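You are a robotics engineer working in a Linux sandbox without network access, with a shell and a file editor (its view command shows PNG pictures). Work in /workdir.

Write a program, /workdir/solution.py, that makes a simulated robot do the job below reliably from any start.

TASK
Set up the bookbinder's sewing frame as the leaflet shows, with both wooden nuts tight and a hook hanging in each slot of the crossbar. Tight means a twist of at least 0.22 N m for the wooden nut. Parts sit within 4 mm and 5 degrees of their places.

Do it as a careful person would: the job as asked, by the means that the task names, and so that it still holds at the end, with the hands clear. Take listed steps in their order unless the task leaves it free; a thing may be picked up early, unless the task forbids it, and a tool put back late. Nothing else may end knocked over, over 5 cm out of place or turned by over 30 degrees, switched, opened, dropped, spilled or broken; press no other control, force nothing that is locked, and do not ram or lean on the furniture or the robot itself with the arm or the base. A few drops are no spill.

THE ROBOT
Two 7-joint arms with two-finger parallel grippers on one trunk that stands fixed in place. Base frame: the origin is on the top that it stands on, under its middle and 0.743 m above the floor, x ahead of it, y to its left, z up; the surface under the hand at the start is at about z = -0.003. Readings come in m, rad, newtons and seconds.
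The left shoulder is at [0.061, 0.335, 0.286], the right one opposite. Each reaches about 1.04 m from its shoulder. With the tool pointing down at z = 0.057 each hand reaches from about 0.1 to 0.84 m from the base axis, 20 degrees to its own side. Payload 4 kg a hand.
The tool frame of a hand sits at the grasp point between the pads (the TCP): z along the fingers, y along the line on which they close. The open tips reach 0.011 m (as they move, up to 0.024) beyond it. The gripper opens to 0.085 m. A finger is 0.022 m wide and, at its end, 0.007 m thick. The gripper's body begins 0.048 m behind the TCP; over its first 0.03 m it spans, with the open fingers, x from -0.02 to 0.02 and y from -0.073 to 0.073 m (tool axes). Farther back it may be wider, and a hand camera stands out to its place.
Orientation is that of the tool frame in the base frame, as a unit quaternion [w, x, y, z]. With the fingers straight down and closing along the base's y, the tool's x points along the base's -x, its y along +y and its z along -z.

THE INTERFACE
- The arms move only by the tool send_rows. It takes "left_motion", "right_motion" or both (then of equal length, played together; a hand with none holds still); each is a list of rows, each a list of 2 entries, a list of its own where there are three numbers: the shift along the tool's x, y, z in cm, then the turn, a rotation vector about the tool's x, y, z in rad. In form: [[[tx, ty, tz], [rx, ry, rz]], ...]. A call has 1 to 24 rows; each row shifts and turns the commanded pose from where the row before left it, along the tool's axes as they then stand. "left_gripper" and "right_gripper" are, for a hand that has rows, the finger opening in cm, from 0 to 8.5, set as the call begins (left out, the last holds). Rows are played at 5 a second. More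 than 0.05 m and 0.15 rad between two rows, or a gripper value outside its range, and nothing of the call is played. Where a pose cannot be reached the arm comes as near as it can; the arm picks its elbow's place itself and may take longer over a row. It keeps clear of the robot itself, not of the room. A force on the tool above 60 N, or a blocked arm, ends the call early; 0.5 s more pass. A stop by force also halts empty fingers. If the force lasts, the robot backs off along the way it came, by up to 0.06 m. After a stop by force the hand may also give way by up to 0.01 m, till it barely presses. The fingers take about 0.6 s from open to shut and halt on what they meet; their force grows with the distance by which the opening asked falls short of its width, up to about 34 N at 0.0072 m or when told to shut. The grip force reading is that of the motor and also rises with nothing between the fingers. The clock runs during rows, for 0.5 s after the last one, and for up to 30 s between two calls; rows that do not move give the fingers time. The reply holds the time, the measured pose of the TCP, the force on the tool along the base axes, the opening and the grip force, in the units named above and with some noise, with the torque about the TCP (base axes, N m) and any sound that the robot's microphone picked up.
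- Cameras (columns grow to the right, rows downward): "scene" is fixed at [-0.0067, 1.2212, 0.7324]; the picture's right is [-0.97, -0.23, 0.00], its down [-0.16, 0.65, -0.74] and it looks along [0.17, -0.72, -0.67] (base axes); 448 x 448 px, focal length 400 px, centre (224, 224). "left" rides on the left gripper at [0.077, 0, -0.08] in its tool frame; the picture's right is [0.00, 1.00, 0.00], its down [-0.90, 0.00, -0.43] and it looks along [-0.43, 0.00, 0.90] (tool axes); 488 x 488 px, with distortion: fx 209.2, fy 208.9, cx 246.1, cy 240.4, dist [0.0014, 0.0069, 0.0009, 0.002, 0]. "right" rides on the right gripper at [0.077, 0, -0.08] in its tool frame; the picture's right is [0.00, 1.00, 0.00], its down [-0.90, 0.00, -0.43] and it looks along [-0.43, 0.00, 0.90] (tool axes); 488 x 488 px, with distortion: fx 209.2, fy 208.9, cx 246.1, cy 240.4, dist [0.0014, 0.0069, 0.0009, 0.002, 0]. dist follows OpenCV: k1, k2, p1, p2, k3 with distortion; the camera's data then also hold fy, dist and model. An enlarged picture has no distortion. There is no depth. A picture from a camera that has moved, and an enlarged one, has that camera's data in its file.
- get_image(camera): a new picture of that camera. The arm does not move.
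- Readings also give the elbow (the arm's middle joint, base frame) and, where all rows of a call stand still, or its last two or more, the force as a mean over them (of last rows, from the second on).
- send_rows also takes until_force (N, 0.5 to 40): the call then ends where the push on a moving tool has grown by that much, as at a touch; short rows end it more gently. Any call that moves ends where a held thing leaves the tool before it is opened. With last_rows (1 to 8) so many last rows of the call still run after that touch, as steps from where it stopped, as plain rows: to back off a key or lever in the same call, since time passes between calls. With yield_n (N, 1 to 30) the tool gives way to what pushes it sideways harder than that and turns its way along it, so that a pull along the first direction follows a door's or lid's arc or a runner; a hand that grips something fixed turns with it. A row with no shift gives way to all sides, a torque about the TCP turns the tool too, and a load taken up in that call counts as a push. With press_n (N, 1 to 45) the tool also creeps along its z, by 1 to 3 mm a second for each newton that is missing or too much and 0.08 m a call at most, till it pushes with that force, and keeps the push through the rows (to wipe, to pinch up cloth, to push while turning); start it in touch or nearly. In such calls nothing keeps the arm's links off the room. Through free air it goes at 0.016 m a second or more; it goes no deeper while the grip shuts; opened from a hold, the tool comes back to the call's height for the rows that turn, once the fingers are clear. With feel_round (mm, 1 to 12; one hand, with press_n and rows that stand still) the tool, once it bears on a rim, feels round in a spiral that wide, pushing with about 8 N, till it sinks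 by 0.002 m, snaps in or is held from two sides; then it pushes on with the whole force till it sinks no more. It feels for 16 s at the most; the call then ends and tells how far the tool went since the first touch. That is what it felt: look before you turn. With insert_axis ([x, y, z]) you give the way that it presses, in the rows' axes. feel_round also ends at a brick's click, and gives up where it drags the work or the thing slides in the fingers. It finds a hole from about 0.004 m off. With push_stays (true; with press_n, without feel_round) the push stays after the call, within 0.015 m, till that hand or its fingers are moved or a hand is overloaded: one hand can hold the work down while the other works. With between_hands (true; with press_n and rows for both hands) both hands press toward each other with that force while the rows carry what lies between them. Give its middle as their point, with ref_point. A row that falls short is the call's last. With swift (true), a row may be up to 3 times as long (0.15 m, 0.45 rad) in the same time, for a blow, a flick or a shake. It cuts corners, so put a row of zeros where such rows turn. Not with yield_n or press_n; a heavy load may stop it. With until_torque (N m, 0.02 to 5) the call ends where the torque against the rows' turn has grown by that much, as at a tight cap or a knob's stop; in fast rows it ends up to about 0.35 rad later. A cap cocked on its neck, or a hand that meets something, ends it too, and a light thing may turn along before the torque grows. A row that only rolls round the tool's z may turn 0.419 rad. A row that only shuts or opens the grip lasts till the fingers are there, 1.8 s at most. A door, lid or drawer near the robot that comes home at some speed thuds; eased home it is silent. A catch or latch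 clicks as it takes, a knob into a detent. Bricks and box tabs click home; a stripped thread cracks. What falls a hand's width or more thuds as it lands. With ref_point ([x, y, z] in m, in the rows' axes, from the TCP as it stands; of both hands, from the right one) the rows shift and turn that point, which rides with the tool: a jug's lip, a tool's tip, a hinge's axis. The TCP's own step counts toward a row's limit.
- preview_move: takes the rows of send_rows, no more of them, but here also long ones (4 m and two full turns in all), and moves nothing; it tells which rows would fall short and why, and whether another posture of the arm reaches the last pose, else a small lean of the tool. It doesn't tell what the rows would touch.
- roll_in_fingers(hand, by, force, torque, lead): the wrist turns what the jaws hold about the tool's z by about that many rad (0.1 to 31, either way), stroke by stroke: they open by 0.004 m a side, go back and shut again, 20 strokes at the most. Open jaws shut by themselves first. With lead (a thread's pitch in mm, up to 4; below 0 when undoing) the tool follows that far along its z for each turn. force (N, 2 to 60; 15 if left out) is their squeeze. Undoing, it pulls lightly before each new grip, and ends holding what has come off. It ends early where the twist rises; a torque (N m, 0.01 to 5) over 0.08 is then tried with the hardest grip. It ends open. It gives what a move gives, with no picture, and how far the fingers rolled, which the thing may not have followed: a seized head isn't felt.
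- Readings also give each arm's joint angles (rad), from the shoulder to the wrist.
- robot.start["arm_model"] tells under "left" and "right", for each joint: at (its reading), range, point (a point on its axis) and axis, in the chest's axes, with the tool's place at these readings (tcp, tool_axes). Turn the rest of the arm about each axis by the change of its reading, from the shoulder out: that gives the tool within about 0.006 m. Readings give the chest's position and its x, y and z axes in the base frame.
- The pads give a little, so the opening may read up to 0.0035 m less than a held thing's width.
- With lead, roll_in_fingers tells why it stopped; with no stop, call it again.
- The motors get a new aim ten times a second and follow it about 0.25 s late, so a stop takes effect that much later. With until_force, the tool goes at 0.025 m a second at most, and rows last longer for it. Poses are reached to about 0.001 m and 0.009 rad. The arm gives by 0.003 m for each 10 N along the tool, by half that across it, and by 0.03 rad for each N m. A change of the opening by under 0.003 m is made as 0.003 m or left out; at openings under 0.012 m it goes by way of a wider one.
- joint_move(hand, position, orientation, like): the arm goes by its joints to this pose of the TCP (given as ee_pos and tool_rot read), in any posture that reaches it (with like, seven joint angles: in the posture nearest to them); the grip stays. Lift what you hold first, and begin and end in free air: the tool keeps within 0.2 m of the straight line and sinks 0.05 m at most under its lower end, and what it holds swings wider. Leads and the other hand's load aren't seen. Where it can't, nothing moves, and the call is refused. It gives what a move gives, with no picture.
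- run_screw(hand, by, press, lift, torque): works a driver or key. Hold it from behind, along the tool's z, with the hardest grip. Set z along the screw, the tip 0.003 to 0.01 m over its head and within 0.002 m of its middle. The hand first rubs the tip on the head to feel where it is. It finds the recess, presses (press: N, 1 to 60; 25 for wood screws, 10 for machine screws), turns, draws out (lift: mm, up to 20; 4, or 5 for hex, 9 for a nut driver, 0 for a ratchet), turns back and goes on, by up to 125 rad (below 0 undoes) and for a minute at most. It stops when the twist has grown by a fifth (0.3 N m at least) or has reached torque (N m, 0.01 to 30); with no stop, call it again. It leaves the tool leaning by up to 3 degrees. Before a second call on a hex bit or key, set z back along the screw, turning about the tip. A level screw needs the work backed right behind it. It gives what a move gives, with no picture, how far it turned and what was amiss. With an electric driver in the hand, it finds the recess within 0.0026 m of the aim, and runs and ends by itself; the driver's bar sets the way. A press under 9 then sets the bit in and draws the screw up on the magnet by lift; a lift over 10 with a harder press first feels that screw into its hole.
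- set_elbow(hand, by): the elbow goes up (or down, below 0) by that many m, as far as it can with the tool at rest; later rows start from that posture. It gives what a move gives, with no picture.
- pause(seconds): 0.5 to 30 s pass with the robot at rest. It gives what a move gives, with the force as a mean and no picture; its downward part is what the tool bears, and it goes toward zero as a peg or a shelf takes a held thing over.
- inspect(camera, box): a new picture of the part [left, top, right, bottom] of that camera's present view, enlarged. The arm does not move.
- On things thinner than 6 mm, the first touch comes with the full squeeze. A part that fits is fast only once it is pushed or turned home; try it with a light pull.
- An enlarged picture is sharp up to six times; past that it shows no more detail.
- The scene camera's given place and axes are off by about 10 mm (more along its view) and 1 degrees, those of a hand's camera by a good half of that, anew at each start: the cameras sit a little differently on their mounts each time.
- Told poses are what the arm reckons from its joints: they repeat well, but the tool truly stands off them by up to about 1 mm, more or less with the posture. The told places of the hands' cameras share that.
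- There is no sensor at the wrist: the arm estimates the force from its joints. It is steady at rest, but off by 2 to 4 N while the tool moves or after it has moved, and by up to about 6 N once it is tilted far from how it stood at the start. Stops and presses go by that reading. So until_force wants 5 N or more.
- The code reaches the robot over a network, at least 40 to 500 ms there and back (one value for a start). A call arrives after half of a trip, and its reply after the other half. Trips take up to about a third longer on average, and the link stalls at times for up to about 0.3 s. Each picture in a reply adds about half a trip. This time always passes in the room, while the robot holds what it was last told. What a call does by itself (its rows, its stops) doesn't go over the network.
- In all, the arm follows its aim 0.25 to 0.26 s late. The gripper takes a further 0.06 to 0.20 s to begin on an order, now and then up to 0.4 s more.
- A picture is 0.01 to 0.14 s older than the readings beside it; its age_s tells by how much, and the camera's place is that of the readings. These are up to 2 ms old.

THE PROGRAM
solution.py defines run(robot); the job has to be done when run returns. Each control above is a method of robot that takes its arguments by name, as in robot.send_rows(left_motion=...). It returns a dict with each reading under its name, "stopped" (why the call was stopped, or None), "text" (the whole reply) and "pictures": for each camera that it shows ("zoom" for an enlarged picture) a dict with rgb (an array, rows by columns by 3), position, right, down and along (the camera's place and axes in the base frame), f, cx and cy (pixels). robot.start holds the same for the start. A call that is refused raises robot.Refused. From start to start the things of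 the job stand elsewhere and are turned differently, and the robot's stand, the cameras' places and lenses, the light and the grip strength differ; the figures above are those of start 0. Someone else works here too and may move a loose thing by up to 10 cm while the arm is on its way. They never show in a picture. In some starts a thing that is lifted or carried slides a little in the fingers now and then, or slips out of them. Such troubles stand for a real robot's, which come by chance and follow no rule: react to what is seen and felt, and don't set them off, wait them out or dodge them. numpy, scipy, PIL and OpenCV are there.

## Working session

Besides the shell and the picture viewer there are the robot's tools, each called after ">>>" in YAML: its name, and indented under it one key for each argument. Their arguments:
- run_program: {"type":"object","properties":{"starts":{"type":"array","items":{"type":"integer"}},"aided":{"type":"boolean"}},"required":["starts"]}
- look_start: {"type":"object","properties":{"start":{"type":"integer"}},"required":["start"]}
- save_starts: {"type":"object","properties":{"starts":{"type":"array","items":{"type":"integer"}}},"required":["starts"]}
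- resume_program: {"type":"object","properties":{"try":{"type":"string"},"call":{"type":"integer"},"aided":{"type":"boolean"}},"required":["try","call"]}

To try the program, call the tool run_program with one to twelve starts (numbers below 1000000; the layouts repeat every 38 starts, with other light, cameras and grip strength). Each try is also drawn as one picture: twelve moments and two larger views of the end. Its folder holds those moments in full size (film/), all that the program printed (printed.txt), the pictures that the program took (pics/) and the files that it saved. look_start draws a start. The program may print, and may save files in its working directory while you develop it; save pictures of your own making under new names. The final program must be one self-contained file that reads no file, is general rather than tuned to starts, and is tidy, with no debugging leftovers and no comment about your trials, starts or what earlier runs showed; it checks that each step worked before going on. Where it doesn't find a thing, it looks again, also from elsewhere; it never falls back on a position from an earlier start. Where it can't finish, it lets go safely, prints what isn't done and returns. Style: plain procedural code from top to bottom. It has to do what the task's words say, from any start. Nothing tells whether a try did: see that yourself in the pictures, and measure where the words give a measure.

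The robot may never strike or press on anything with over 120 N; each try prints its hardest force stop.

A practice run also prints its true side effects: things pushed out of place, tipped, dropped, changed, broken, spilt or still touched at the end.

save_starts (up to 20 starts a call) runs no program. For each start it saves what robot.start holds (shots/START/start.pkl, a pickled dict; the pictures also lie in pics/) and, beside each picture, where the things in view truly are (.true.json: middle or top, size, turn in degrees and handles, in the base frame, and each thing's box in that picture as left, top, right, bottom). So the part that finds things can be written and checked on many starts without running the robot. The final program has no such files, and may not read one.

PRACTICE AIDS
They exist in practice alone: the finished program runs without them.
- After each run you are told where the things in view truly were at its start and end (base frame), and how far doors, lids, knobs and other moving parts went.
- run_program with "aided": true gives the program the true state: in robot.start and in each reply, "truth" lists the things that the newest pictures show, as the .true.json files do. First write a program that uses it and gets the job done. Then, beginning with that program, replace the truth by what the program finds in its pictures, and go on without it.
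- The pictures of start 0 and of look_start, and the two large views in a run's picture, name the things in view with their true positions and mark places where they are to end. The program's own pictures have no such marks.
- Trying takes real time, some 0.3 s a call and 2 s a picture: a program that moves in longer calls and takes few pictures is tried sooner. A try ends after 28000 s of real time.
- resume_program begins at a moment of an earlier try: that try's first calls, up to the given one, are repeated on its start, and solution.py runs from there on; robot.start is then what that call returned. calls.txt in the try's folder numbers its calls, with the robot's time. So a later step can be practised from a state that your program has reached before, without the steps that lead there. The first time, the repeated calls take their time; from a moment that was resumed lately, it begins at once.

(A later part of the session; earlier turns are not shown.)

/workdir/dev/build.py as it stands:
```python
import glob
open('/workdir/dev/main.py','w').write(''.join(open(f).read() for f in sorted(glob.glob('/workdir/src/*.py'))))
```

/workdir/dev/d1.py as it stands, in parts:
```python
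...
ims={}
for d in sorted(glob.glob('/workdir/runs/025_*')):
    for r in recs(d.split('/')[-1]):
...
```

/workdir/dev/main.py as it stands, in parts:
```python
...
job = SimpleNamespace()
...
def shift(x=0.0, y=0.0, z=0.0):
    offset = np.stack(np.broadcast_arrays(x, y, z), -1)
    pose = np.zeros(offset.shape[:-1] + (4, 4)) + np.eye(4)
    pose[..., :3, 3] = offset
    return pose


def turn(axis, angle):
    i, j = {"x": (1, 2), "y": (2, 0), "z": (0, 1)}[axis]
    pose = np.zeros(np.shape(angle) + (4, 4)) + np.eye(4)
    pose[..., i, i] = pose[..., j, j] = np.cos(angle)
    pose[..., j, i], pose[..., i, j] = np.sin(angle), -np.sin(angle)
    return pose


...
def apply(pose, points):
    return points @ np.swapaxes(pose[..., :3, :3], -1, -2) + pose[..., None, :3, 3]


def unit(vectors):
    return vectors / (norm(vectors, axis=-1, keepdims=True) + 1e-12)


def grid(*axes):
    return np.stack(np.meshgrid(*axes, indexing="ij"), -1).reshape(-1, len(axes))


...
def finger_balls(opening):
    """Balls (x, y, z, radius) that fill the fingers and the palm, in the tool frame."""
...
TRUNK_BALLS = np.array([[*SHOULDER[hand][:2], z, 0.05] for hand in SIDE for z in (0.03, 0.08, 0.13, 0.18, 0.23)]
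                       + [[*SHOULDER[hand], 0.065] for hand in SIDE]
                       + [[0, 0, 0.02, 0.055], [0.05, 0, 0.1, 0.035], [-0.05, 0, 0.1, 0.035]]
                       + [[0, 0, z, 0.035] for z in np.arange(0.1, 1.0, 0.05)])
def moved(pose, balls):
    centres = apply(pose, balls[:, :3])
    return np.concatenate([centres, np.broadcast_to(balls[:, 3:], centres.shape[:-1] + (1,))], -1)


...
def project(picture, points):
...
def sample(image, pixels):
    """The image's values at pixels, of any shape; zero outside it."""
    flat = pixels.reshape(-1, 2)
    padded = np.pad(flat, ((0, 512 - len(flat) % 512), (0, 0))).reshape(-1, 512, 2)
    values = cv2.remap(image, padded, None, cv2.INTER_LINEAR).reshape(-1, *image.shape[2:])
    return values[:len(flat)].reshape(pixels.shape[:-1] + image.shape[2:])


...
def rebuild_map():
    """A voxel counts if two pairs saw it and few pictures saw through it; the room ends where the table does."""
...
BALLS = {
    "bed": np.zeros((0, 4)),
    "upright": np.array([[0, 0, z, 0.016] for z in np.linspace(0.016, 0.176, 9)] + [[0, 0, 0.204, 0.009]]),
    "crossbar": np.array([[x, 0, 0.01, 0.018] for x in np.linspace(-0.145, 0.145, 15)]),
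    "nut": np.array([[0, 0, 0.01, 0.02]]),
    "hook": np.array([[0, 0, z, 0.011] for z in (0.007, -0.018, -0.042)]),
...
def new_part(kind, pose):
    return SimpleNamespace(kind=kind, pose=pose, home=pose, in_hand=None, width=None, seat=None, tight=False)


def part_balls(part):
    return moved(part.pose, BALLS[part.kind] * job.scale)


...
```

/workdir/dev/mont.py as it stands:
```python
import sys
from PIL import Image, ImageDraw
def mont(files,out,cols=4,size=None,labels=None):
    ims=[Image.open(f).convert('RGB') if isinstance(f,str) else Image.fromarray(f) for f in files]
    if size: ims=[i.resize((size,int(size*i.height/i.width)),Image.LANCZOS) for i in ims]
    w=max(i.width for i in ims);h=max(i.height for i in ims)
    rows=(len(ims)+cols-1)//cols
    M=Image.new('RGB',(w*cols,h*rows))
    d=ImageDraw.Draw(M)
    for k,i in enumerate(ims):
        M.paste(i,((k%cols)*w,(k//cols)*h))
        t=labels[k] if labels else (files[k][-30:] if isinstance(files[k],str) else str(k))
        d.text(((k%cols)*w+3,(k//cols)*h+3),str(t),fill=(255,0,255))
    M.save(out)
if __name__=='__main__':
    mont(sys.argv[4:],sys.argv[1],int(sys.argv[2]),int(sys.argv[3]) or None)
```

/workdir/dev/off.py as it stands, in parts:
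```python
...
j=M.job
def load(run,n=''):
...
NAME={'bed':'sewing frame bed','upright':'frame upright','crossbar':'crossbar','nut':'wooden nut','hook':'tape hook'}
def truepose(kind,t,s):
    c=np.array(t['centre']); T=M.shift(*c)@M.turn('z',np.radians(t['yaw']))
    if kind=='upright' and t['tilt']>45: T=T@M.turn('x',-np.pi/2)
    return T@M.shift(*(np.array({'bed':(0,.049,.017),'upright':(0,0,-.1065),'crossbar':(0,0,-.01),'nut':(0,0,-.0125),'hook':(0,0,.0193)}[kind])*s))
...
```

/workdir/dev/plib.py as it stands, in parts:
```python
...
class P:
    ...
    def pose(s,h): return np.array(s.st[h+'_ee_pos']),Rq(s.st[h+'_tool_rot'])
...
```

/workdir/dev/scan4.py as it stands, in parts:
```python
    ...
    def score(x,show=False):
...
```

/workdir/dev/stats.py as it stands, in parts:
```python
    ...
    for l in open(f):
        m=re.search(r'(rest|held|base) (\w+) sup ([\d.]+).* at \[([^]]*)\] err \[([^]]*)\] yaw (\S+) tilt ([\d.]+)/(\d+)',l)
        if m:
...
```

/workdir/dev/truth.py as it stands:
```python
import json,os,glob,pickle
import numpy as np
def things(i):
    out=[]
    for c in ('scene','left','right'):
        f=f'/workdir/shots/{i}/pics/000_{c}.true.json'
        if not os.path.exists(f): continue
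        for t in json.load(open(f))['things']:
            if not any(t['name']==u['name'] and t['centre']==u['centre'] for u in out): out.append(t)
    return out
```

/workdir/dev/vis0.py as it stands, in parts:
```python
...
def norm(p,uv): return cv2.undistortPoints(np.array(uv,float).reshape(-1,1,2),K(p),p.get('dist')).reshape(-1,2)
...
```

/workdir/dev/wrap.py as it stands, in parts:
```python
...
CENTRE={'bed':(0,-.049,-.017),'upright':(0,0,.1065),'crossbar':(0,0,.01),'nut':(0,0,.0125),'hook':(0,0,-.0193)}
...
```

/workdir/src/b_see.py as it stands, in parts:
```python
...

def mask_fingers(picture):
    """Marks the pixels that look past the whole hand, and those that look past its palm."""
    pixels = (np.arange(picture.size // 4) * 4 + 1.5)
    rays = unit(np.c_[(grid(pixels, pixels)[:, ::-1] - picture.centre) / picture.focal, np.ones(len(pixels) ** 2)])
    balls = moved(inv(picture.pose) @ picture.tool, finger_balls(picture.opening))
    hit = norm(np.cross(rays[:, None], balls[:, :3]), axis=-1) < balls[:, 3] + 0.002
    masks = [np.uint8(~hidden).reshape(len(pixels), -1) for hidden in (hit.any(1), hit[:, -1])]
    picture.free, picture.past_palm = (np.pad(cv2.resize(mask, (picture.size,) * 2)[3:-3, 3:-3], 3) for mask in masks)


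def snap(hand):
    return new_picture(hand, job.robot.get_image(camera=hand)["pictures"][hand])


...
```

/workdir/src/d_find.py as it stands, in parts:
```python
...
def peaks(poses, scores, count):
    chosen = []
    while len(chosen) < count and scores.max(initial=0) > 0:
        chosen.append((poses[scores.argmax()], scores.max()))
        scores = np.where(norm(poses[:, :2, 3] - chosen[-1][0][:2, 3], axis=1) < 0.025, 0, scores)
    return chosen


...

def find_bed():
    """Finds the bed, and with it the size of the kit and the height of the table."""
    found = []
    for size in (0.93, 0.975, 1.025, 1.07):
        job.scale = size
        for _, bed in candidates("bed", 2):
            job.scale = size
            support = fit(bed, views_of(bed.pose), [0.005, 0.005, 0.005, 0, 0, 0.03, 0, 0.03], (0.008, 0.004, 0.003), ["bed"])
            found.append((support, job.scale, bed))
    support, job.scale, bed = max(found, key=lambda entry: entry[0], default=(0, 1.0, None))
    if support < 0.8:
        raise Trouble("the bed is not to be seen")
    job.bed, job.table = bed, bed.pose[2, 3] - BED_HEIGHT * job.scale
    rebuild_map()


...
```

View /tmp/a.png

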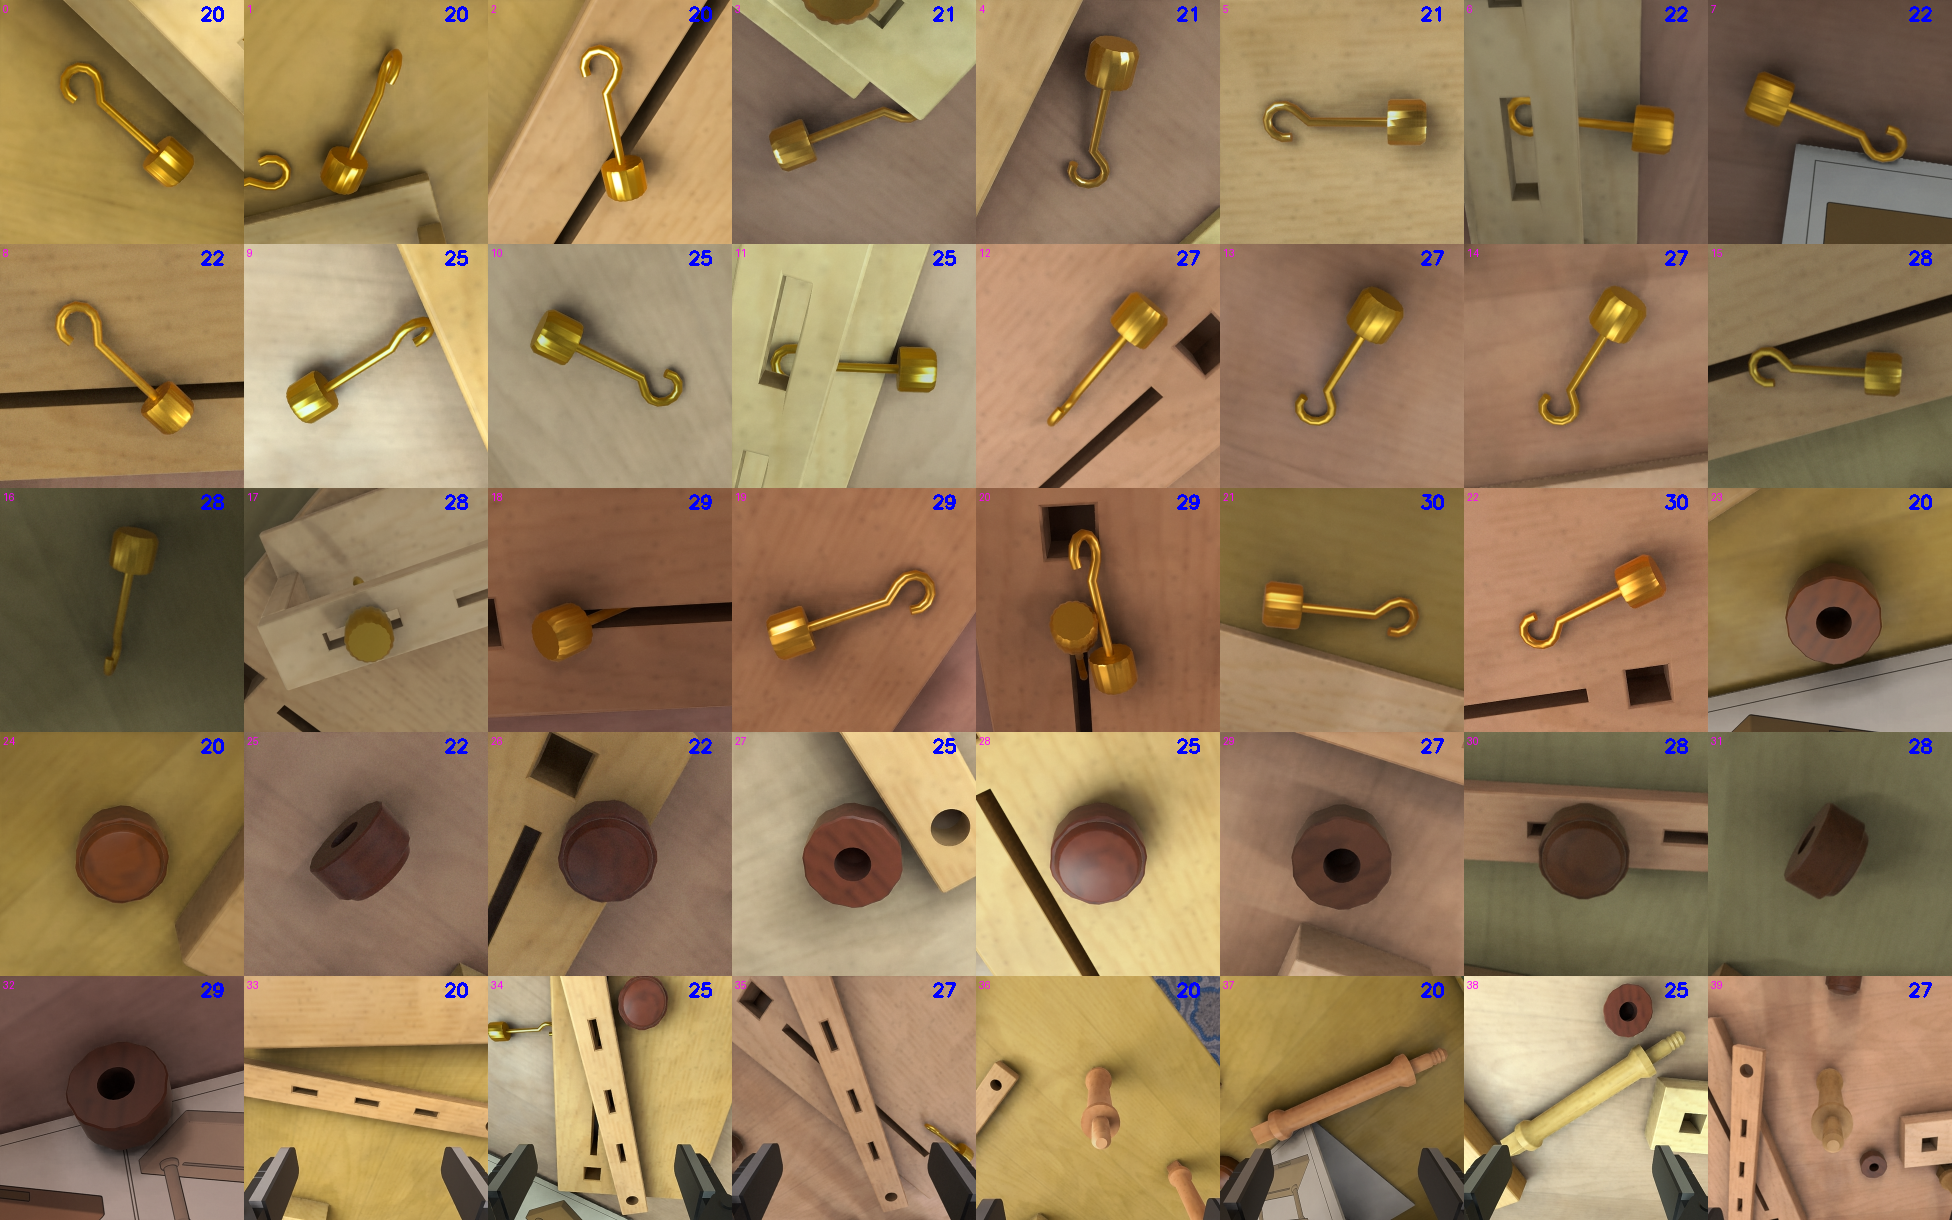

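```bash
cd /workdir/dev && cat > d2.py <<'E'
from off import *
for run in('025_start30','025_start21','025_start28'):
  for n in ['',1,4,5,6,7]:
    d=pickle.load(open(f'/workdir/runs/{run}/survey{n}.pkl','rb')); print(run,n,[(h[0],*np.round(np.array(x['position'][:2])*100).astype(int).tolist()) for h,x,r in d['raw']],len(d['truth']))
E
python d2.py; grep -E "REFUSED|stopped" ../runs/025_start30/log.txt | cut -c1-150 | head
```

```text
025_start30  [('l', 39, 55), ('l', 46, 61), ('l', 53, 56), ('l', 52, 48), ('l', 44, 46), ('l', 38, 39), ('l', 45, 42), ('l', 40, 47), ('l', 39, 41), ('r', 30, 1), ('r', 34, 8), ('r', 43, 7), ('r', 45, -1), ('r', 38, -6), ('r', 35, -15), ('r', 41, -10), ('r', 34, -7), ('r', 35, -13), ('l', 50, 28), ('l', 34, 20), ('l', 19, 5), ('l', 24, 58), ('r', 37, -35), ('r', 51, -29)] 12
025_start30 1 [('r', 30, 1), ('r', 43, 7), ('l', 24, 58), ('l', 39, 41), ('l', 46, 61), ('l', 52, 48), ('l', 50, 28), ('l', 34, 20), ('l', 19, 5)] 10
025_start30 4 [('l', 46, 61), ('l', 44, 46), ('l', 50, 28), ('l', 34, 20), ('l', 24, 58)] 0
025_start30 5 [('l', 46, 61), ('l', 44, 46), ('l', 50, 28), ('l', 34, 20), ('l', 24, 58)] 0
025_start30 6 [('l', 50, 28), ('l', 46, 61), ('l', 44, 46)] 0
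025_start30 7 [('l', 46, 61), ('l', 44, 46), ('l', 50, 28), ('l', 34, 20), ('l', 24, 58)] 0
025_start21  [('l', 36, 56), ('l', 42, 61), ('l', 50, 57), ('l', 49, 49), ('l', 41, 47), ('l', 35, 39), ('l', 43, 43), ('l', 37, 47), ('l', 36, 41), ('r', 28, 3), ('r', 32, 11), ('r', 41, 10), ('r', 44, 2), ('r', 37, -3), ('r', 34, -12), ('r', 40, -6), ('r', 33, -4), ('r', 35, -10), ('l', 36, 26), ('l', 50, 28), ('r', 37, -35), ('r', 49, -22)] 11
025_start21 1 [('r', 37, -35), ('r', 35, -10), ('r', 41, 10), ('r', 28, 3)] 10
025_start21 4 [('l', 36, 26), ('l', 50, 28), ('l', 36, 56), ('l', 49, 49), ('l', 36, 41), ('r', 35, -10), ('r', 41, 10), ('r', 28, 3)] 0
025_start21 5 [('l', 50, 28), ('l', 36, 26), ('l', 36, 41), ('l', 42, 61), ('l', 49, 49), ('r', 37, -3), ('r', 41, 10)] 0
025_start21 6 [('r', 28, 3), ('r', 44, 2), ('r', 35, -10), ('l', 36, 41), ('l', 49, 49), ('l', 50, 28), ('l', 36, 26)] 0
025_start21 7 [('l', 36, 26), ('l', 50, 28), ('l', 41, 47), ('r', 35, -10), ('r', 41, 10), ('r', 28, 3)] 0
025_start28  [('l', 41, 57), ('l', 48, 63), ('l', 55, 59), ('l', 54, 50), ('l', 46, 48), ('l', 40, 41), ('l', 48, 44), ('l', 43, 49), ('l', 41, 43), ('r', 29, 3), ('r', 33, 10), ('r', 42, 10), ('r', 44, 1), ('r', 37, -4), ('r', 35, -13), ('r', 41, -7), ('r', 34, -4), ('r', 35, -10), ('l', 36, 26), ('l', 50, 28), ('l', 29, 53), ('l', 18, 62), ('r', 37, -35), ('r', 49, -22)] 11
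025_start28 1 [('l', 36, 26), ('l', 50, 28), ('l', 41, 43), ('l', 41, 57), ('l', 54, 50), ('l', 29, 53), ('r', 35, -10), ('r', 29, 3), ('r', 42, 10)] 11
025_start28 4 [('l', 50, 28), ('l', 36, 26), ('l', 41, 43), ('l', 41, 57), ('l', 55, 58), ('l', 29, 53), ('l', 18, 62), ('r', 33, 11)] 11
025_start28 5 [('l', 46, 48), ('l', 48, 63), ('l', 29, 53)] 10
025_start28 6 [('l', 50, 28), ('l', 36, 26), ('l', 41, 43), ('l', 41, 57), ('l', 55, 58), ('l', 29, 53), ('r', 29, 3), ('r', 42, 10)] 0
025_start28 7 [('l', 48, 63), ('l', 46, 48), ('l', 50, 28), ('l', 36, 26), ('l', 29, 53)] 0
```

```bash
cd /workdir/dev && cat >> off.py <<'E'
def load2(run,n):
    """a later survey, with the first one's pictures"""
    load(run); first=j.pictures; T0=j.snapshot['truth']; s=pickle.load(open(f'/workdir/runs/{run}/survey1.pkl','rb'))['scale']
    ghosts=[M.new_part(k,truepose(k,t,s)) for t in load(run) for k in M.COUNT if t['name']==NAME[k]]
    load(run,n); d=j.snapshot; j.first_pictures=first; j.scale,j.table=d['scale'],d['table']; j.parts=[M.new_part(k,p) for k,p in d['parts']]; j.surveys=2
    j.first_places=np.vstack([M.part_balls(g) for g in ghosts]); j.erased+=[M.part_balls(p)[:,:3] for p in j.parts]; M.rebuild_map()
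    return d['truth']
E
cat > d3.py <<'E'
from off import *
from main import *
def change(picture):
    old = min(job.first_pictures, key=lambda old: norm(old.pose - picture.pose))
    pixels=np.float32(np.indices((picture.size,)*2).T)
    points=apply(picture.pose,0.5*np.dstack([(pixels-picture.centre)/picture.focal,np.ones(pixels.shape[:2])]))
    d=cv2.GaussianBlur(picture.log-sample(old.log,pixels+project(old,points)-project(picture,points)),(0,0),1)
    print(norm(old.pose - picture.pose).round(4),np.median(d,(0,1)),np.median(np.abs(d)))
    return d
ims=[]
for run,n in(('025_start20',3),('025_start25',7),('025_start27',8),('025_start28',2)):
    load2(run,n)
    for p in j.pictures[:2]:
        ims+=[p.rgb,np.clip(128+400*change(p),0,255).astype(np.uint8)]
mont(ims,'/tmp/a.png',4,400)
E
python d3.py
```

```text
0.0103 [0.0686 0.069  0.0695] 0.069432765
0.0101 [-0.0364 -0.0366 -0.0366] 0.03735865
0.0065 [-0.0812 -0.0813 -0.0808] 0.08203624
0.01 [0.0533 0.0538 0.0542] 0.05570633
0.0121 [0.1508 0.1516 0.1522] 0.15248495
0.0094 [-0.0162 -0.0162 -0.0163] 0.02027884
0.0049 [-0.0723 -0.0724 -0.0727] 0.07307361
0.0134 [-0.0587 -0.0588 -0.0591] 0.06011893
```

View /tmp/a.png

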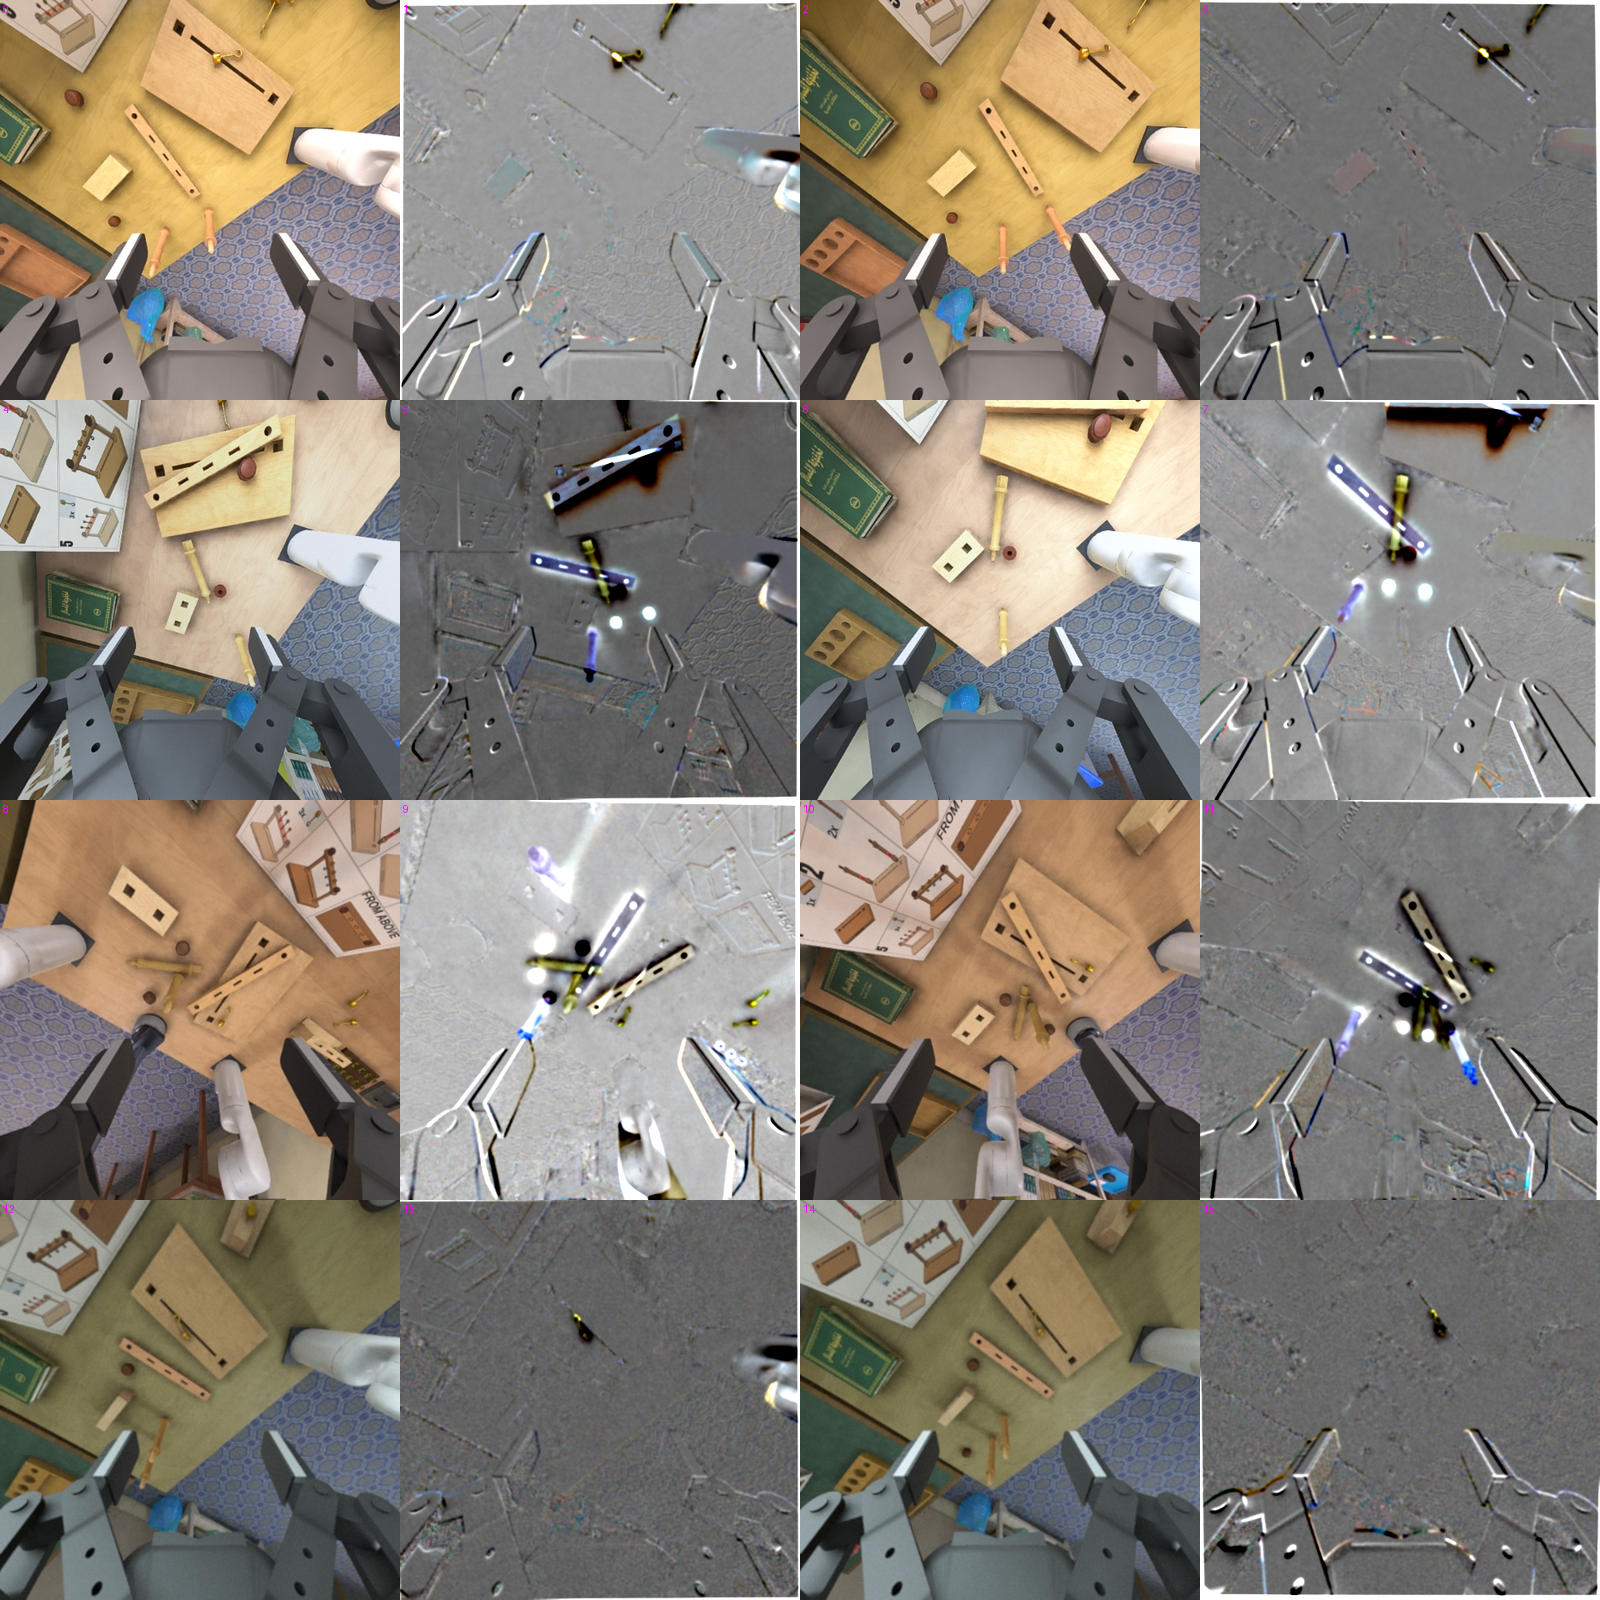

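```bash
cd /workdir && python - <<'E'
p='src/b_see.py'; s=open(p).read()
old=s[s.index('def mask_fingers(picture):'):s.index('def snap(hand):')]
new='''def sight_lines(picture, step=1):
    """Unit vectors in the camera's frame through the middles of squares of step by step pixels."""
    pixels = np.indices((picture.size // step,) * 2).T * step + (step - 1) / 2
    return unit(np.dstack([(pixels - picture.centre) / picture.focal, np.ones(pixels.shape[:2])]))


def clear_of(picture, balls, margin):
    """Marks the pixels that look past these balls (x, y, z, radius)."""
    centres = apply(inv(picture.pose), balls[:, :3])
    clear = (centres**2).sum(1) - (sight_lines(picture, 4) @ centres.T) ** 2 > (balls[:, 3] + margin) ** 2
    return np.pad(cv2.resize(np.uint8(clear.all(-1)), (picture.size,) * 2)[3:-3, 3:-3], 3)


def mask_fingers(picture):
    """Marks the pixels that look past the whole hand, and those that look past its palm."""
    balls = moved(picture.tool, finger_balls(picture.opening))
    picture.free, picture.past_palm = clear_of(picture, balls, 0.002), clear_of(picture, balls[-1:], 0.002)


'''
s=s.replace(old,new); open(p,'w').write(s)
p='src/d_find.py'; s=open(p).read()
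s=s.replace('''def find_bed():''','''def change_in(picture, old):
    """How much each pixel differs from an old picture taken at the same place, from 0 to 1; known parts don't count."""
    bare = np.float32(np.dstack([clear_of(old, job.first_places, 0.012)] * 3))
    background = np.where(bare, old.log, cv2.GaussianBlur(old.log * bare, (0, 0), 8) / (cv2.GaussianBlur(bare, (0, 0), 8) + 1e-9))
    points = apply(picture.pose, 0.5 * sight_lines(picture))
    pixels = np.float32(np.indices(picture.free.shape).T) + project(old, points) - project(picture, points)
    difference = cv2.GaussianBlur(picture.log - sample(background, pixels), (0, 0), 1)
    change = np.clip(norm(difference - np.median(difference), axis=-1) / 0.25 - 0.3, 0, 1)
    known = np.vstack([TRUNK_BALLS, *map(part_balls, job.parts)])
    return change * (0.6 + 0.4 * bare[..., 0]) * picture.free * sample(old.free, pixels) * clear_of(picture, known, 0.01)


def changed_places(kind, count):
    """The poses of a part that best account for what has changed since the first map, each with a score."""
    centres, random = BALLS[kind][:, :3] * job.scale, np.random.default_rng(0)
    changes = [(picture, cv2.GaussianBlur(change_in(picture, old), (0, 0), 200 * BALLS[kind][0, 3]))
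               for picture in job.pictures for old in job.first_pictures
               if old is not picture and norm(old.pose - picture.pose) < 0.04]

    def change_at(points):
        pixels = [project(picture, points) for picture, _ in changes]
        return (sum(np.sqrt(sample(change, at)) for (_, change), at in zip(changes, pixels))
                / sum((sample(picture.free, at) for (picture, _), at in zip(changes, pixels)), 1.0)) ** 2

    def poses_at(states):
        x, y, z, yaw, tilt = states.T
        return shift(x, y, np.maximum(z, job.table + 0.005)) @ turn("z", yaw) @ turn("y", tilt) @ shift(*-centres.mean(0))

    if len(changes) < 2:
        return []
    points = grid(*(np.arange(low, high, 0.008) for low, high in zip(job.ground.mins, job.ground.maxes)),
                  job.table + np.arange(0.01, 0.11, 0.03))
    states = np.c_[points[np.argsort(-change_at(points))[np.arange(2000) % (200 * len(centres))]],
                   random.uniform(0, 2 * np.pi, 2000), random.choice([0, np.pi / 2], 2000)]
    scores = np.zeros(len(states))
    for spread in np.geomspace(1, 0.1, 40):
        steps = random.normal(size=states.shape) * (random.random(states.shape) < 0.4) * [0.02, 0.02, 0.02, 0.5, 0.2]
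        tried = change_at(apply(poses_at(states + spread * steps), centres)).mean(1)
        states, scores = states + spread * steps * (tried > scores)[:, None], np.maximum(tried, scores)
    return peaks(poses_at(states), scores, count)


def find_bed():''')
open(p,'w').write(s)
E
cd dev; cat > d4.py <<'E'
from off import *
import re
from wrap import CENTRE
for d in sorted(glob.glob('/workdir/runs/025_*'))[int(sys.argv[1])::2]:
    run=d.split('/')[-1]; n=0
    for l in open(d+'/log.txt'):
        if 'DROP' not in l: continue
        n+=1
        if 'not seen' in l: break
        kind=l.split()[2]; a,b=[np.array(x.split(),float)/1000 for x in re.findall(r'\[([^]]*)\]',l)]; c=a*[1,1,0]+b
        load2(run,n); t=time.time(); R=M.changed_places(kind,3); t=time.time()-t
        print(run[4:],n,kind,l.split('tilt')[1].split()[0],'%.0fs'%t,' | '.join('%.2f %s t%.0f'%(s,((M.apply(P,np.array([CENTRE[kind]])*j.scale)[0]-c)*1000).round().astype(int),np.degrees(np.arccos(P[2,2]))) for P,s in R),flush=True)
        pickle.dump(R,open(f'/tmp/cp_{run}_{n}.pkl','wb'))
E
export OMP_NUM_THREADS=1; python d4.py 0 > /tmp/o0 & sleep 1; python d4.py 1 > /tmp/o1; wait; cat /tmp/o0 /tmp/o1
```

```text
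start20 1 hook 82 1s 0.56 [ 7  0 -2] t24 | 0.50 [-5 -2  0] t109 | 0.49 [30 -4 30] t17
start20 2 hook 90 1s 0.62 [-3  4 -4] t103 | 0.61 [-3  4 -5] t85 | 0.48 [  7 -29  34] t22
start20 3 hook 84 1s 0.80 [ -6   5 -13] t98 | 0.80 [ -2   8 -10] t72 | 0.48 [17 20 -3] t92
start20 4 nut 180 1s 0.82 [-7 -3 20] t18 | 0.78 [ 11 -11  -7] t92 | 0.77 [-18  -1  23] t105
start20 5 nut 0 1s 0.83 [-9 11 -4] t30 | 0.79 [-2 20 -6] t90 | 0.66 [-2 -8 -5] t91
start20 6 crossbar 0 1s 0.56 [-4  9 -4] t1 | 0.54 [-34  18  -4] t7 | 0.53 [21 -5 -4] t1
start20 7 upright 0 1s 0.55 [ 218 -428  -87] t36 | 0.51 [ 216 -408  -65] t30 | 0.47 [ 201 -391  -39] t23
start20 8 upright 90 1s 0.58 [-51 -31 -11] t31 | 0.56 [-62 -14  -9] t22 | 0.55 [-134 -118   -8] t37
start22 1 hook 82 1s 0.76 [ 18 -17 -11] t11 | 0.66 [ 10 -10   0] t85 | 0.55 [32 -8 20] t49
start22 2 hook 90 1s 0.67 [-9  0 -3] t74 | 0.67 [-6 -1 -3] t123 | 0.58 [-13 -14  -3] t127
start22 3 hook 84 0s 0.55 [-6 19 -9] t8 | 0.55 [-1  6 -4] t97 | 0.43 [-254 -305  -37] t15
start22 4 nut 90 1s 1.08 [-229 -543   45] t91 | 1.07 [-248 -558   20] t94 | 0.73 [-19   9 -14] t74
start22 5 nut 0 1s 1.09 [-205 -445   19] t87 | 0.81 [-16   4 -35] t13 | 0.71 [-144 -416  -37] t84
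start27 1 hook 89 1s 0.78 [ -9  -2 -11] t81 | 0.78 [-7 -2 -4] t95 | 0.51 [-37  -2 -25] t118
start27 2 hook 82 1s 0.67 [-25   0  -3] t10 | 0.66 [-360  255   33] t36 | 0.62 [-9  0 -1] t89
start27 3 hook 82 1s 0.74 [ 18 -12  -3] t4 | 0.72 [ 0 -2 -1] t89 | 0.63 [-280  309   46] t24
start27 4 nut 91 1s 1.15 [ 290 -533   61] t4 | 1.10 [ 293 -549   44] t80 | 0.80 [ 287 -504   77] t3
start27 5 nut 180 1s 0.89 [  55 -592   63] t1 | 0.84 [  56 -620   40] t95 | 0.83 [  56 -556   98] t0
start27 6 crossbar 0 1s 0.55 [-11  12 -38] t15 | 0.54 [-49  22 -24] t20 | 0.53 [21 20  0] t3
start27 7 upright 0 1s 0.56 [ -3   2 -27] t1 | 0.54 [ 185 -657  -85] t119 | 0.50 [ 181 -610  -62] t65
start27 8 upright 90 1s 0.68 [60 -8 12] t7 | 0.66 [ 54 -13 -11] t5 | 0.64 [ 58 -15 -11] t156
start29 1 hook 46 1s 0.76 [ -6 -19  13] t13 | 0.62 [-10 -25  -9] t119 | 0.57 [  4 -13  16] t61
start29 2 hook 82 1s 0.76 [ 0  6 -9] t90 | 0.76 [ -2   2 -10] t91 | 0.55 [  4  20 -14] t109
start29 3 hook 88 1s 0.62 [-19  21  -4] t12 | 0.62 [-15  11 -10] t111 | 0.50 [ -3 -10 -20] t96
start29 4 nut 125 1s 0.73 [-4 -2 -7] t0 | 0.72 [  5   8 -10] t87 | 0.70 [13  4 -9] t93
start21 1 hook 82 0s 0.63 [  5 -16  -3] t19 | 0.61 [ 1 -5 -1] t115 | 0.47 [21 -1 53] t32
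start21 2 hook 82 0s 0.56 [  28 -172   -3] t30 | 0.55 [19  0  5] t20 | 0.54 [3 4 2] t123
start21 3 hook 82 0s 0.69 [-18  14   0] t128 | 0.68 [-18   7 -19] t61 | 0.58 [ 21 -11   4] t16
start25 1 hook 87 0s 0.66 [-2  0 -5] t97 | 0.66 [ 2 -5 -6] t71 | 0.44 [-498  880  105] t112
start25 2 hook 82 1s 0.55 [  9 -20  -5] t2 | 0.53 [ 1 -4 -3] t84 | 0.39 [ 26 135  -2] t9
start25 3 hook 92 0s 0.54 [19 -2 -9] t12 | 0.42 [-38  13  53] t22 | 0.41 [ 8 -1 -8] t44
start25 4 nut 180 1s 1.19 [ -45 -458    0] t103 | 0.73 [-9 14  0] t8 | 0.67 [ 7 11  8] t89
start25 5 nut 0 1s 0.83 [13 -3 16] t9 | 0.80 [ -2   2 -10] t102 | 0.70 [-1 20 -6] t90
start25 6 crossbar 0 1s 0.55 [-20  19   7] t1 | 0.51 [ 5 40 -2] t4 | 0.50 [-44   0  -8] t2
start25 7 upright 90 1s 0.70 [ 32 -53 -13] t5 | 0.67 [ 32 -47 -13] t10 | 0.67 [ 42 -54 -13] t10
start28 1 hook 82 1s 0.80 [ -2   5 -10] t93 | 0.79 [-4  8 -9] t89 | 0.54 [-1 21 -2] t85
start28 2 hook 89 1s 0.62 [20  7 -6] t24 | 0.56 [ 7  2 -5] t88 | 0.50 [-142  495   23] t20
start28 3 hook 0 1s 0.77 [-124 -101  -71] t22 | 0.74 [-98  -5 -59] t86 | 0.73 [-99 -17 -81] t66
start28 4 nut 0 1s 1.16 [-168 -360  -24] t12 | 0.93 [-216 -293   -4] t5 | 0.90 [-119 -286   71] t4
start28 5 nut 90 0s 0.55 [-371 -625   12] t10 | 0.54 [-364 -588   54] t4 | 0.52 [-359 -558   88] t0
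start30 1 hook 82 1s 0.74 [ 4 -1 -1] t83 | 0.74 [ 5 -2  0] t103 | 0.52 [32 -6  4] t68
start30 2 hook 82 1s 0.69 [10 19 -2] t18 | 0.66 [-1  8 -1] t87 | 0.46 [20 15  4] t82
start30 3 hook 82 1s 0.77 [-8  9 -6] t101 | 0.77 [-11   7  -1] t82 | 0.49 [-27   7 -11] t123
```

```bash
cd /workdir && python - <<'E'
p='src/d_find.py'; s=open(p).read()
old=s[s.index('    change = np.clip(norm(difference'):s.index('def find_bed():')]
new='''    change = norm(difference - 0.7 * difference.mean(-1, keepdims=True) - 0.3 * np.median(difference), axis=-1)
    known = np.vstack([TRUNK_BALLS, *map(part_balls, job.parts)])
    weight = (0.6 + 0.4 * bare[..., 0]) * picture.free * sample(old.free, pixels) * clear_of(picture, known, 0.008)
    return weight * change / (change + 0.3)


def floor_under(points):
    """The height of the bed or else the table under each point."""
    on_bed = np.abs(apply(inv(job.bed.pose), points)[..., :2] / job.scale + [0, 0.049]) < [0.17, 0.095]
    return np.where(on_bed.all(-1), job.bed.pose[2, 3], job.table)


def changed_places(kind, count):
    """The poses of a part that best account for what has changed since the first map, each with a score."""
    centres, random, changes = BALLS[kind][:1 if kind == "hook" else None, :3] * job.scale, np.random.default_rng(0), []
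    for picture in job.pictures:
        for old in job.first_pictures:
            if old is not picture and norm(old.pose - picture.pose) < 0.04:
                near, far = (cv2.GaussianBlur(change_in(picture, old), (0, 0), gain * BALLS[kind][0, 3]) for gain in (200, 600))
                changes.append((picture, np.sqrt(np.maximum(near - 0.7 * far, 0)) * picture.free))

    def change_at(points):
        pixels = [project(picture, points) for picture, _ in changes]
        return (sum(sample(change, at) for (_, change), at in zip(changes, pixels))
                / sum((sample(picture.free, at) for (picture, _), at in zip(changes, pixels)), 1.0))

    def poses_at(states):
        x, y, z, yaw, tilt = states.T
        poses = shift(x, y) @ turn("z", yaw) @ turn("y", tilt) @ shift(*-centres.mean(0))
        places = apply(poses, centres)
        return shift(z=(floor_under(places) - places[..., 2]).max(1) + 0.01 + np.abs(z)) @ poses

    if len(changes) < 2:
        return []
    seeds = grid(*(np.arange(low, high, 0.008) for low, high in zip(job.ground.mins, job.ground.maxes)), [0, 0.03, 0.06])
    scores = change_at(seeds + np.outer(floor_under(seeds) + 0.01, [0, 0, 1]))
    states = np.c_[seeds[np.argsort(-scores)[:2000]], random.uniform(0, 2 * np.pi, 2000), random.choice([0, np.pi / 2], 2000)]
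    scores = np.full(len(states), -1.0)
    for spread in np.geomspace(1, 0.1, 60):
        trials = states + spread * random.normal(size=states.shape) * (random.random(states.shape) < 0.4) * [0.02, 0.02, 0.02, 0.5, 0.2]
        tried = change_at(apply(poses_at(trials), centres)).mean(1) - np.abs(trials[:, 2])
        states, scores = np.where((tried > scores)[:, None], trials, states), np.maximum(tried, scores)
    return peaks(poses_at(states), scores, count)


'''
s=s.replace(old,new); open(p,'w').write(s)
p='dev/off.py'; s=open(p).read()
s=s.replace("    return d['truth']\n","    j.bed=M.new_part('bed',truepose('bed',[t for t in T0 if t['name']==NAME['bed']][0],s))\n    return d['truth']\n"); open(p,'w').write(s)
p='dev/d4.py'; s=open(p).read()
s=s.replace("        load2(run,n);","        T=load2(run,n); tt=min(T,key=lambda t:np.linalg.norm(t['centre']-c)); e=(lambda P:M.apply(P,np.array([CENTRE[kind]])*j.scale)[0]-c) if kind!='hook' else (lambda P:min((M.part_balls(M.new_part(kind,P))[0,:3]-c-(M.turn('z',np.radians(tt['yaw']+a))@M.turn('y',np.radians(tt['tilt'])))[:3,2]*.0263*j.scale for a in range(0,360,90)),key=np.linalg.norm));").replace("((M.apply(P,np.array([CENTRE[kind]])*j.scale)[0]-c)*1000)","(e(P)*1000)")
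open(p,'w').write(s)
E
cd dev; export OMP_NUM_THREADS=1; python d4.py 0 > /tmp/o0 & sleep 1; python d4.py 1 > /tmp/o1; wait; cat /tmp/o0 /tmp/o1 | sort -k3,3
```

```text
start20 6 crossbar 0 2s 0.35 [-3 10  2] t0 | 0.34 [-25  22   3] t1 | 0.33 [ 21 -11   2] t0
start25 6 crossbar 0 2s 0.35 [-24  10   4] t1 | 0.34 [-4 29  2] t0 | 0.31 [-22 -23   1] t0
start27 6 crossbar 0 2s 0.33 [ 7 17  3] t3 | 0.32 [-26  24   5] t13 | 0.31 [38 13  1] t1
start20 1 hook 82 1s 0.43 [-3  0  0] t19 | 0.37 [-12   6  35] t103 | 0.36 [ 2 -2  0] t11
start20 2 hook 90 1s 0.42 [-1  5  3] t2 | 0.42 [0 0 1] t90 | 0.38 [-81 -20  12] t24
start20 3 hook 84 1s 0.49 [0 4 2] t6 | 0.44 [-153 -116  -31] t3 | 0.43 [2 2 2] t90
start21 1 hook 82 1s 0.46 [-1  0  0] t61 | 0.36 [ 6 -5 -1] t5 | 0.26 [ 0 -6 51] t7
start21 2 hook 82 1s 0.45 [1 5 0] t12 | 0.44 [  32 -147    0] t79 | 0.37 [3 0 0] t6
start21 3 hook 82 1s 0.47 [-4 -2  0] t90 | 0.44 [  57 -250  -35] t108 | 0.38 [16 -4 22] t12
start22 1 hook 82 1s 0.54 [-1  0 -8] t105 | 0.32 [ 9 -9 -8] t20 | 0.24 [123 344  26] t35
start22 2 hook 90 1s 0.49 [0 0 1] t8 | 0.44 [0 1 1] t18 | 0.42 [-227   25    1] t89
start22 3 hook 84 1s 0.46 [-1 -1  0] t15 | 0.44 [-233 -298  -34] t85 | 0.40 [   7 -306  -34] t115
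start25 1 hook 87 1s 0.49 [-1  6 -1] t21 | 0.39 [-3 -4 -1] t4 | 0.26 [  28 1050   -2] t96
start25 2 hook 82 1s 0.47 [-3  2 -2] t2 | 0.44 [ 36 116  -2] t4 | 0.42 [  1 157   0] t79
start25 3 hook 92 1s 0.47 [-4  0 -1] t15 | 0.45 [105 -31  -1] t3 | 0.39 [106 147   3] t94
start27 1 hook 89 1s 0.55 [ 0 -2  0] t0 | 0.47 [ 0 -1  0] t14 | 0.30 [  3 -19  36] t55
start27 2 hook 82 1s 0.56 [-331  247   34] t99 | 0.54 [-1  0  0] t90 | 0.42 [-3  1  1] t102
start27 3 hook 82 1s 0.58 [-258  293   33] t85 | 0.53 [0 0 0] t18 | 0.47 [32 35  0] t1
start28 1 hook 82 2s 0.55 [ 1 -1  1] t2 | 0.43 [1 2 1] t8 | 0.24 [ 126 -573  -32] t23
start28 2 hook 89 1s 0.50 [ 0 -1  0] t86 | 0.46 [-127  464   33] t109 | 0.40 [3 3 0] t84
start28 3 hook 0 1s 0.47 [ 143 -315 -100] t93 | 0.46 [ 0  2 -8] t98 | 0.44 [-22 164 -68] t4
start29 1 hook 46 2s 0.56 [-7 -1 -1] t4 | 0.26 [ 10 -10  33] t83 | 0.25 [ 5 16 -1] t110
start29 2 hook 82 1s 0.54 [1 4 0] t8 | 0.50 [2 0 0] t88 | 0.34 [75 20  0] t2
start29 3 hook 88 1s 0.47 [-80 -17   0] t8 | 0.47 [-11   2   0] t90 | 0.46 [2 0 0] t87
start30 1 hook 82 2s 0.54 [2 0 1] t96 | 0.39 [ 6 -1  1] t110 | 0.29 [476 172  13] t98
start30 2 hook 82 1s 0.46 [0 2 1] t15 | 0.41 [5 1 2] t1 | 0.33 [ 22 182   1] t50
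start30 3 hook 82 1s 0.52 [-3 -2  0] t1 | 0.41 [1 1 0] t86 | 0.38 [-230 -202  -30] t13
start20 4 nut 180 1s 0.49 [3 0 0] t86 | 0.45 [-2 18  1] t19 | 0.40 [-168   73   33] t4
start20 5 nut 0 1s 0.50 [-6  6  1] t2 | 0.40 [-196  -15   31] t98 | 0.36 [-249  -22   31] t91
start22 4 nut 90 1s 0.52 [ -1   1 -11] t110 | 0.49 [-169 -509  -10] t98 | 0.45 [-165 -504   14] t77
start22 5 nut 0 1s 0.52 [-147 -413  -34] t11 | 0.51 [-2 -9 -2] t78 | 0.44 [101 -83  -3] t98
start25 4 nut 180 1s 0.57 [-4  7 -2] t12 | 0.32 [16  3 52] t92 | 0.31 [ 134 -414   -1] t7
start25 5 nut 0 2s 0.53 [-3 11  0] t6 | 0.52 [-4 -7 -1] t105 | 0.45 [14 -4 14] t23
start27 4 nut 91 1s 0.44 [  5  -5 -10] t112 | 0.40 [ 409 -522   -9] t84 | 0.39 [  93 -200   24] t90
start27 5 nut 180 2s 0.51 [-3 -2  0] t15 | 0.42 [-139 -257   31] t86 | 0.41 [ 173 -578    1] t2
start28 4 nut 0 1s 0.40 [-68 -90  11] t90 | 0.37 [-66 -89  11] t102 | 0.37 [-168 -275  -21] t78
start28 5 nut 90 1s 0.35 [ 12 -12 -10] t93 | 0.30 [-205 -411   23] t89 | 0.27 [-19 -31  50] t3
start29 4 nut 125 2s 0.53 [10 -2 -5] t4 | 0.48 [-11  -1   4] t77 | 0.38 [-270 -175   28] t15
start20 7 upright 0 1s 0.31 [ 178 -376  -13] t26 | 0.31 [-1  2 -4] t1 | 0.28 [ 195 -370  -13] t28
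start20 8 upright 90 2s 0.36 [-17  13  -1] t88 | 0.36 [-2 18 -2] t89 | 0.33 [-40   1  -4] t90
start25 7 upright 90 2s 0.37 [ 3 -3 -6] t91 | 0.37 [  67 -194   27] t90 | 0.36 [ 0  1 -6] t89
start27 7 upright 0 1s 0.38 [-2  2 -5] t3 | 0.32 [-4 -3 -3] t12 | 0.28 [ 278 -449  -38] t51
start27 8 upright 90 2s 0.34 [ 9 24 17] t104 | 0.34 [-3 30 17] t75 | 0.33 [-1  9 -5] t90
```

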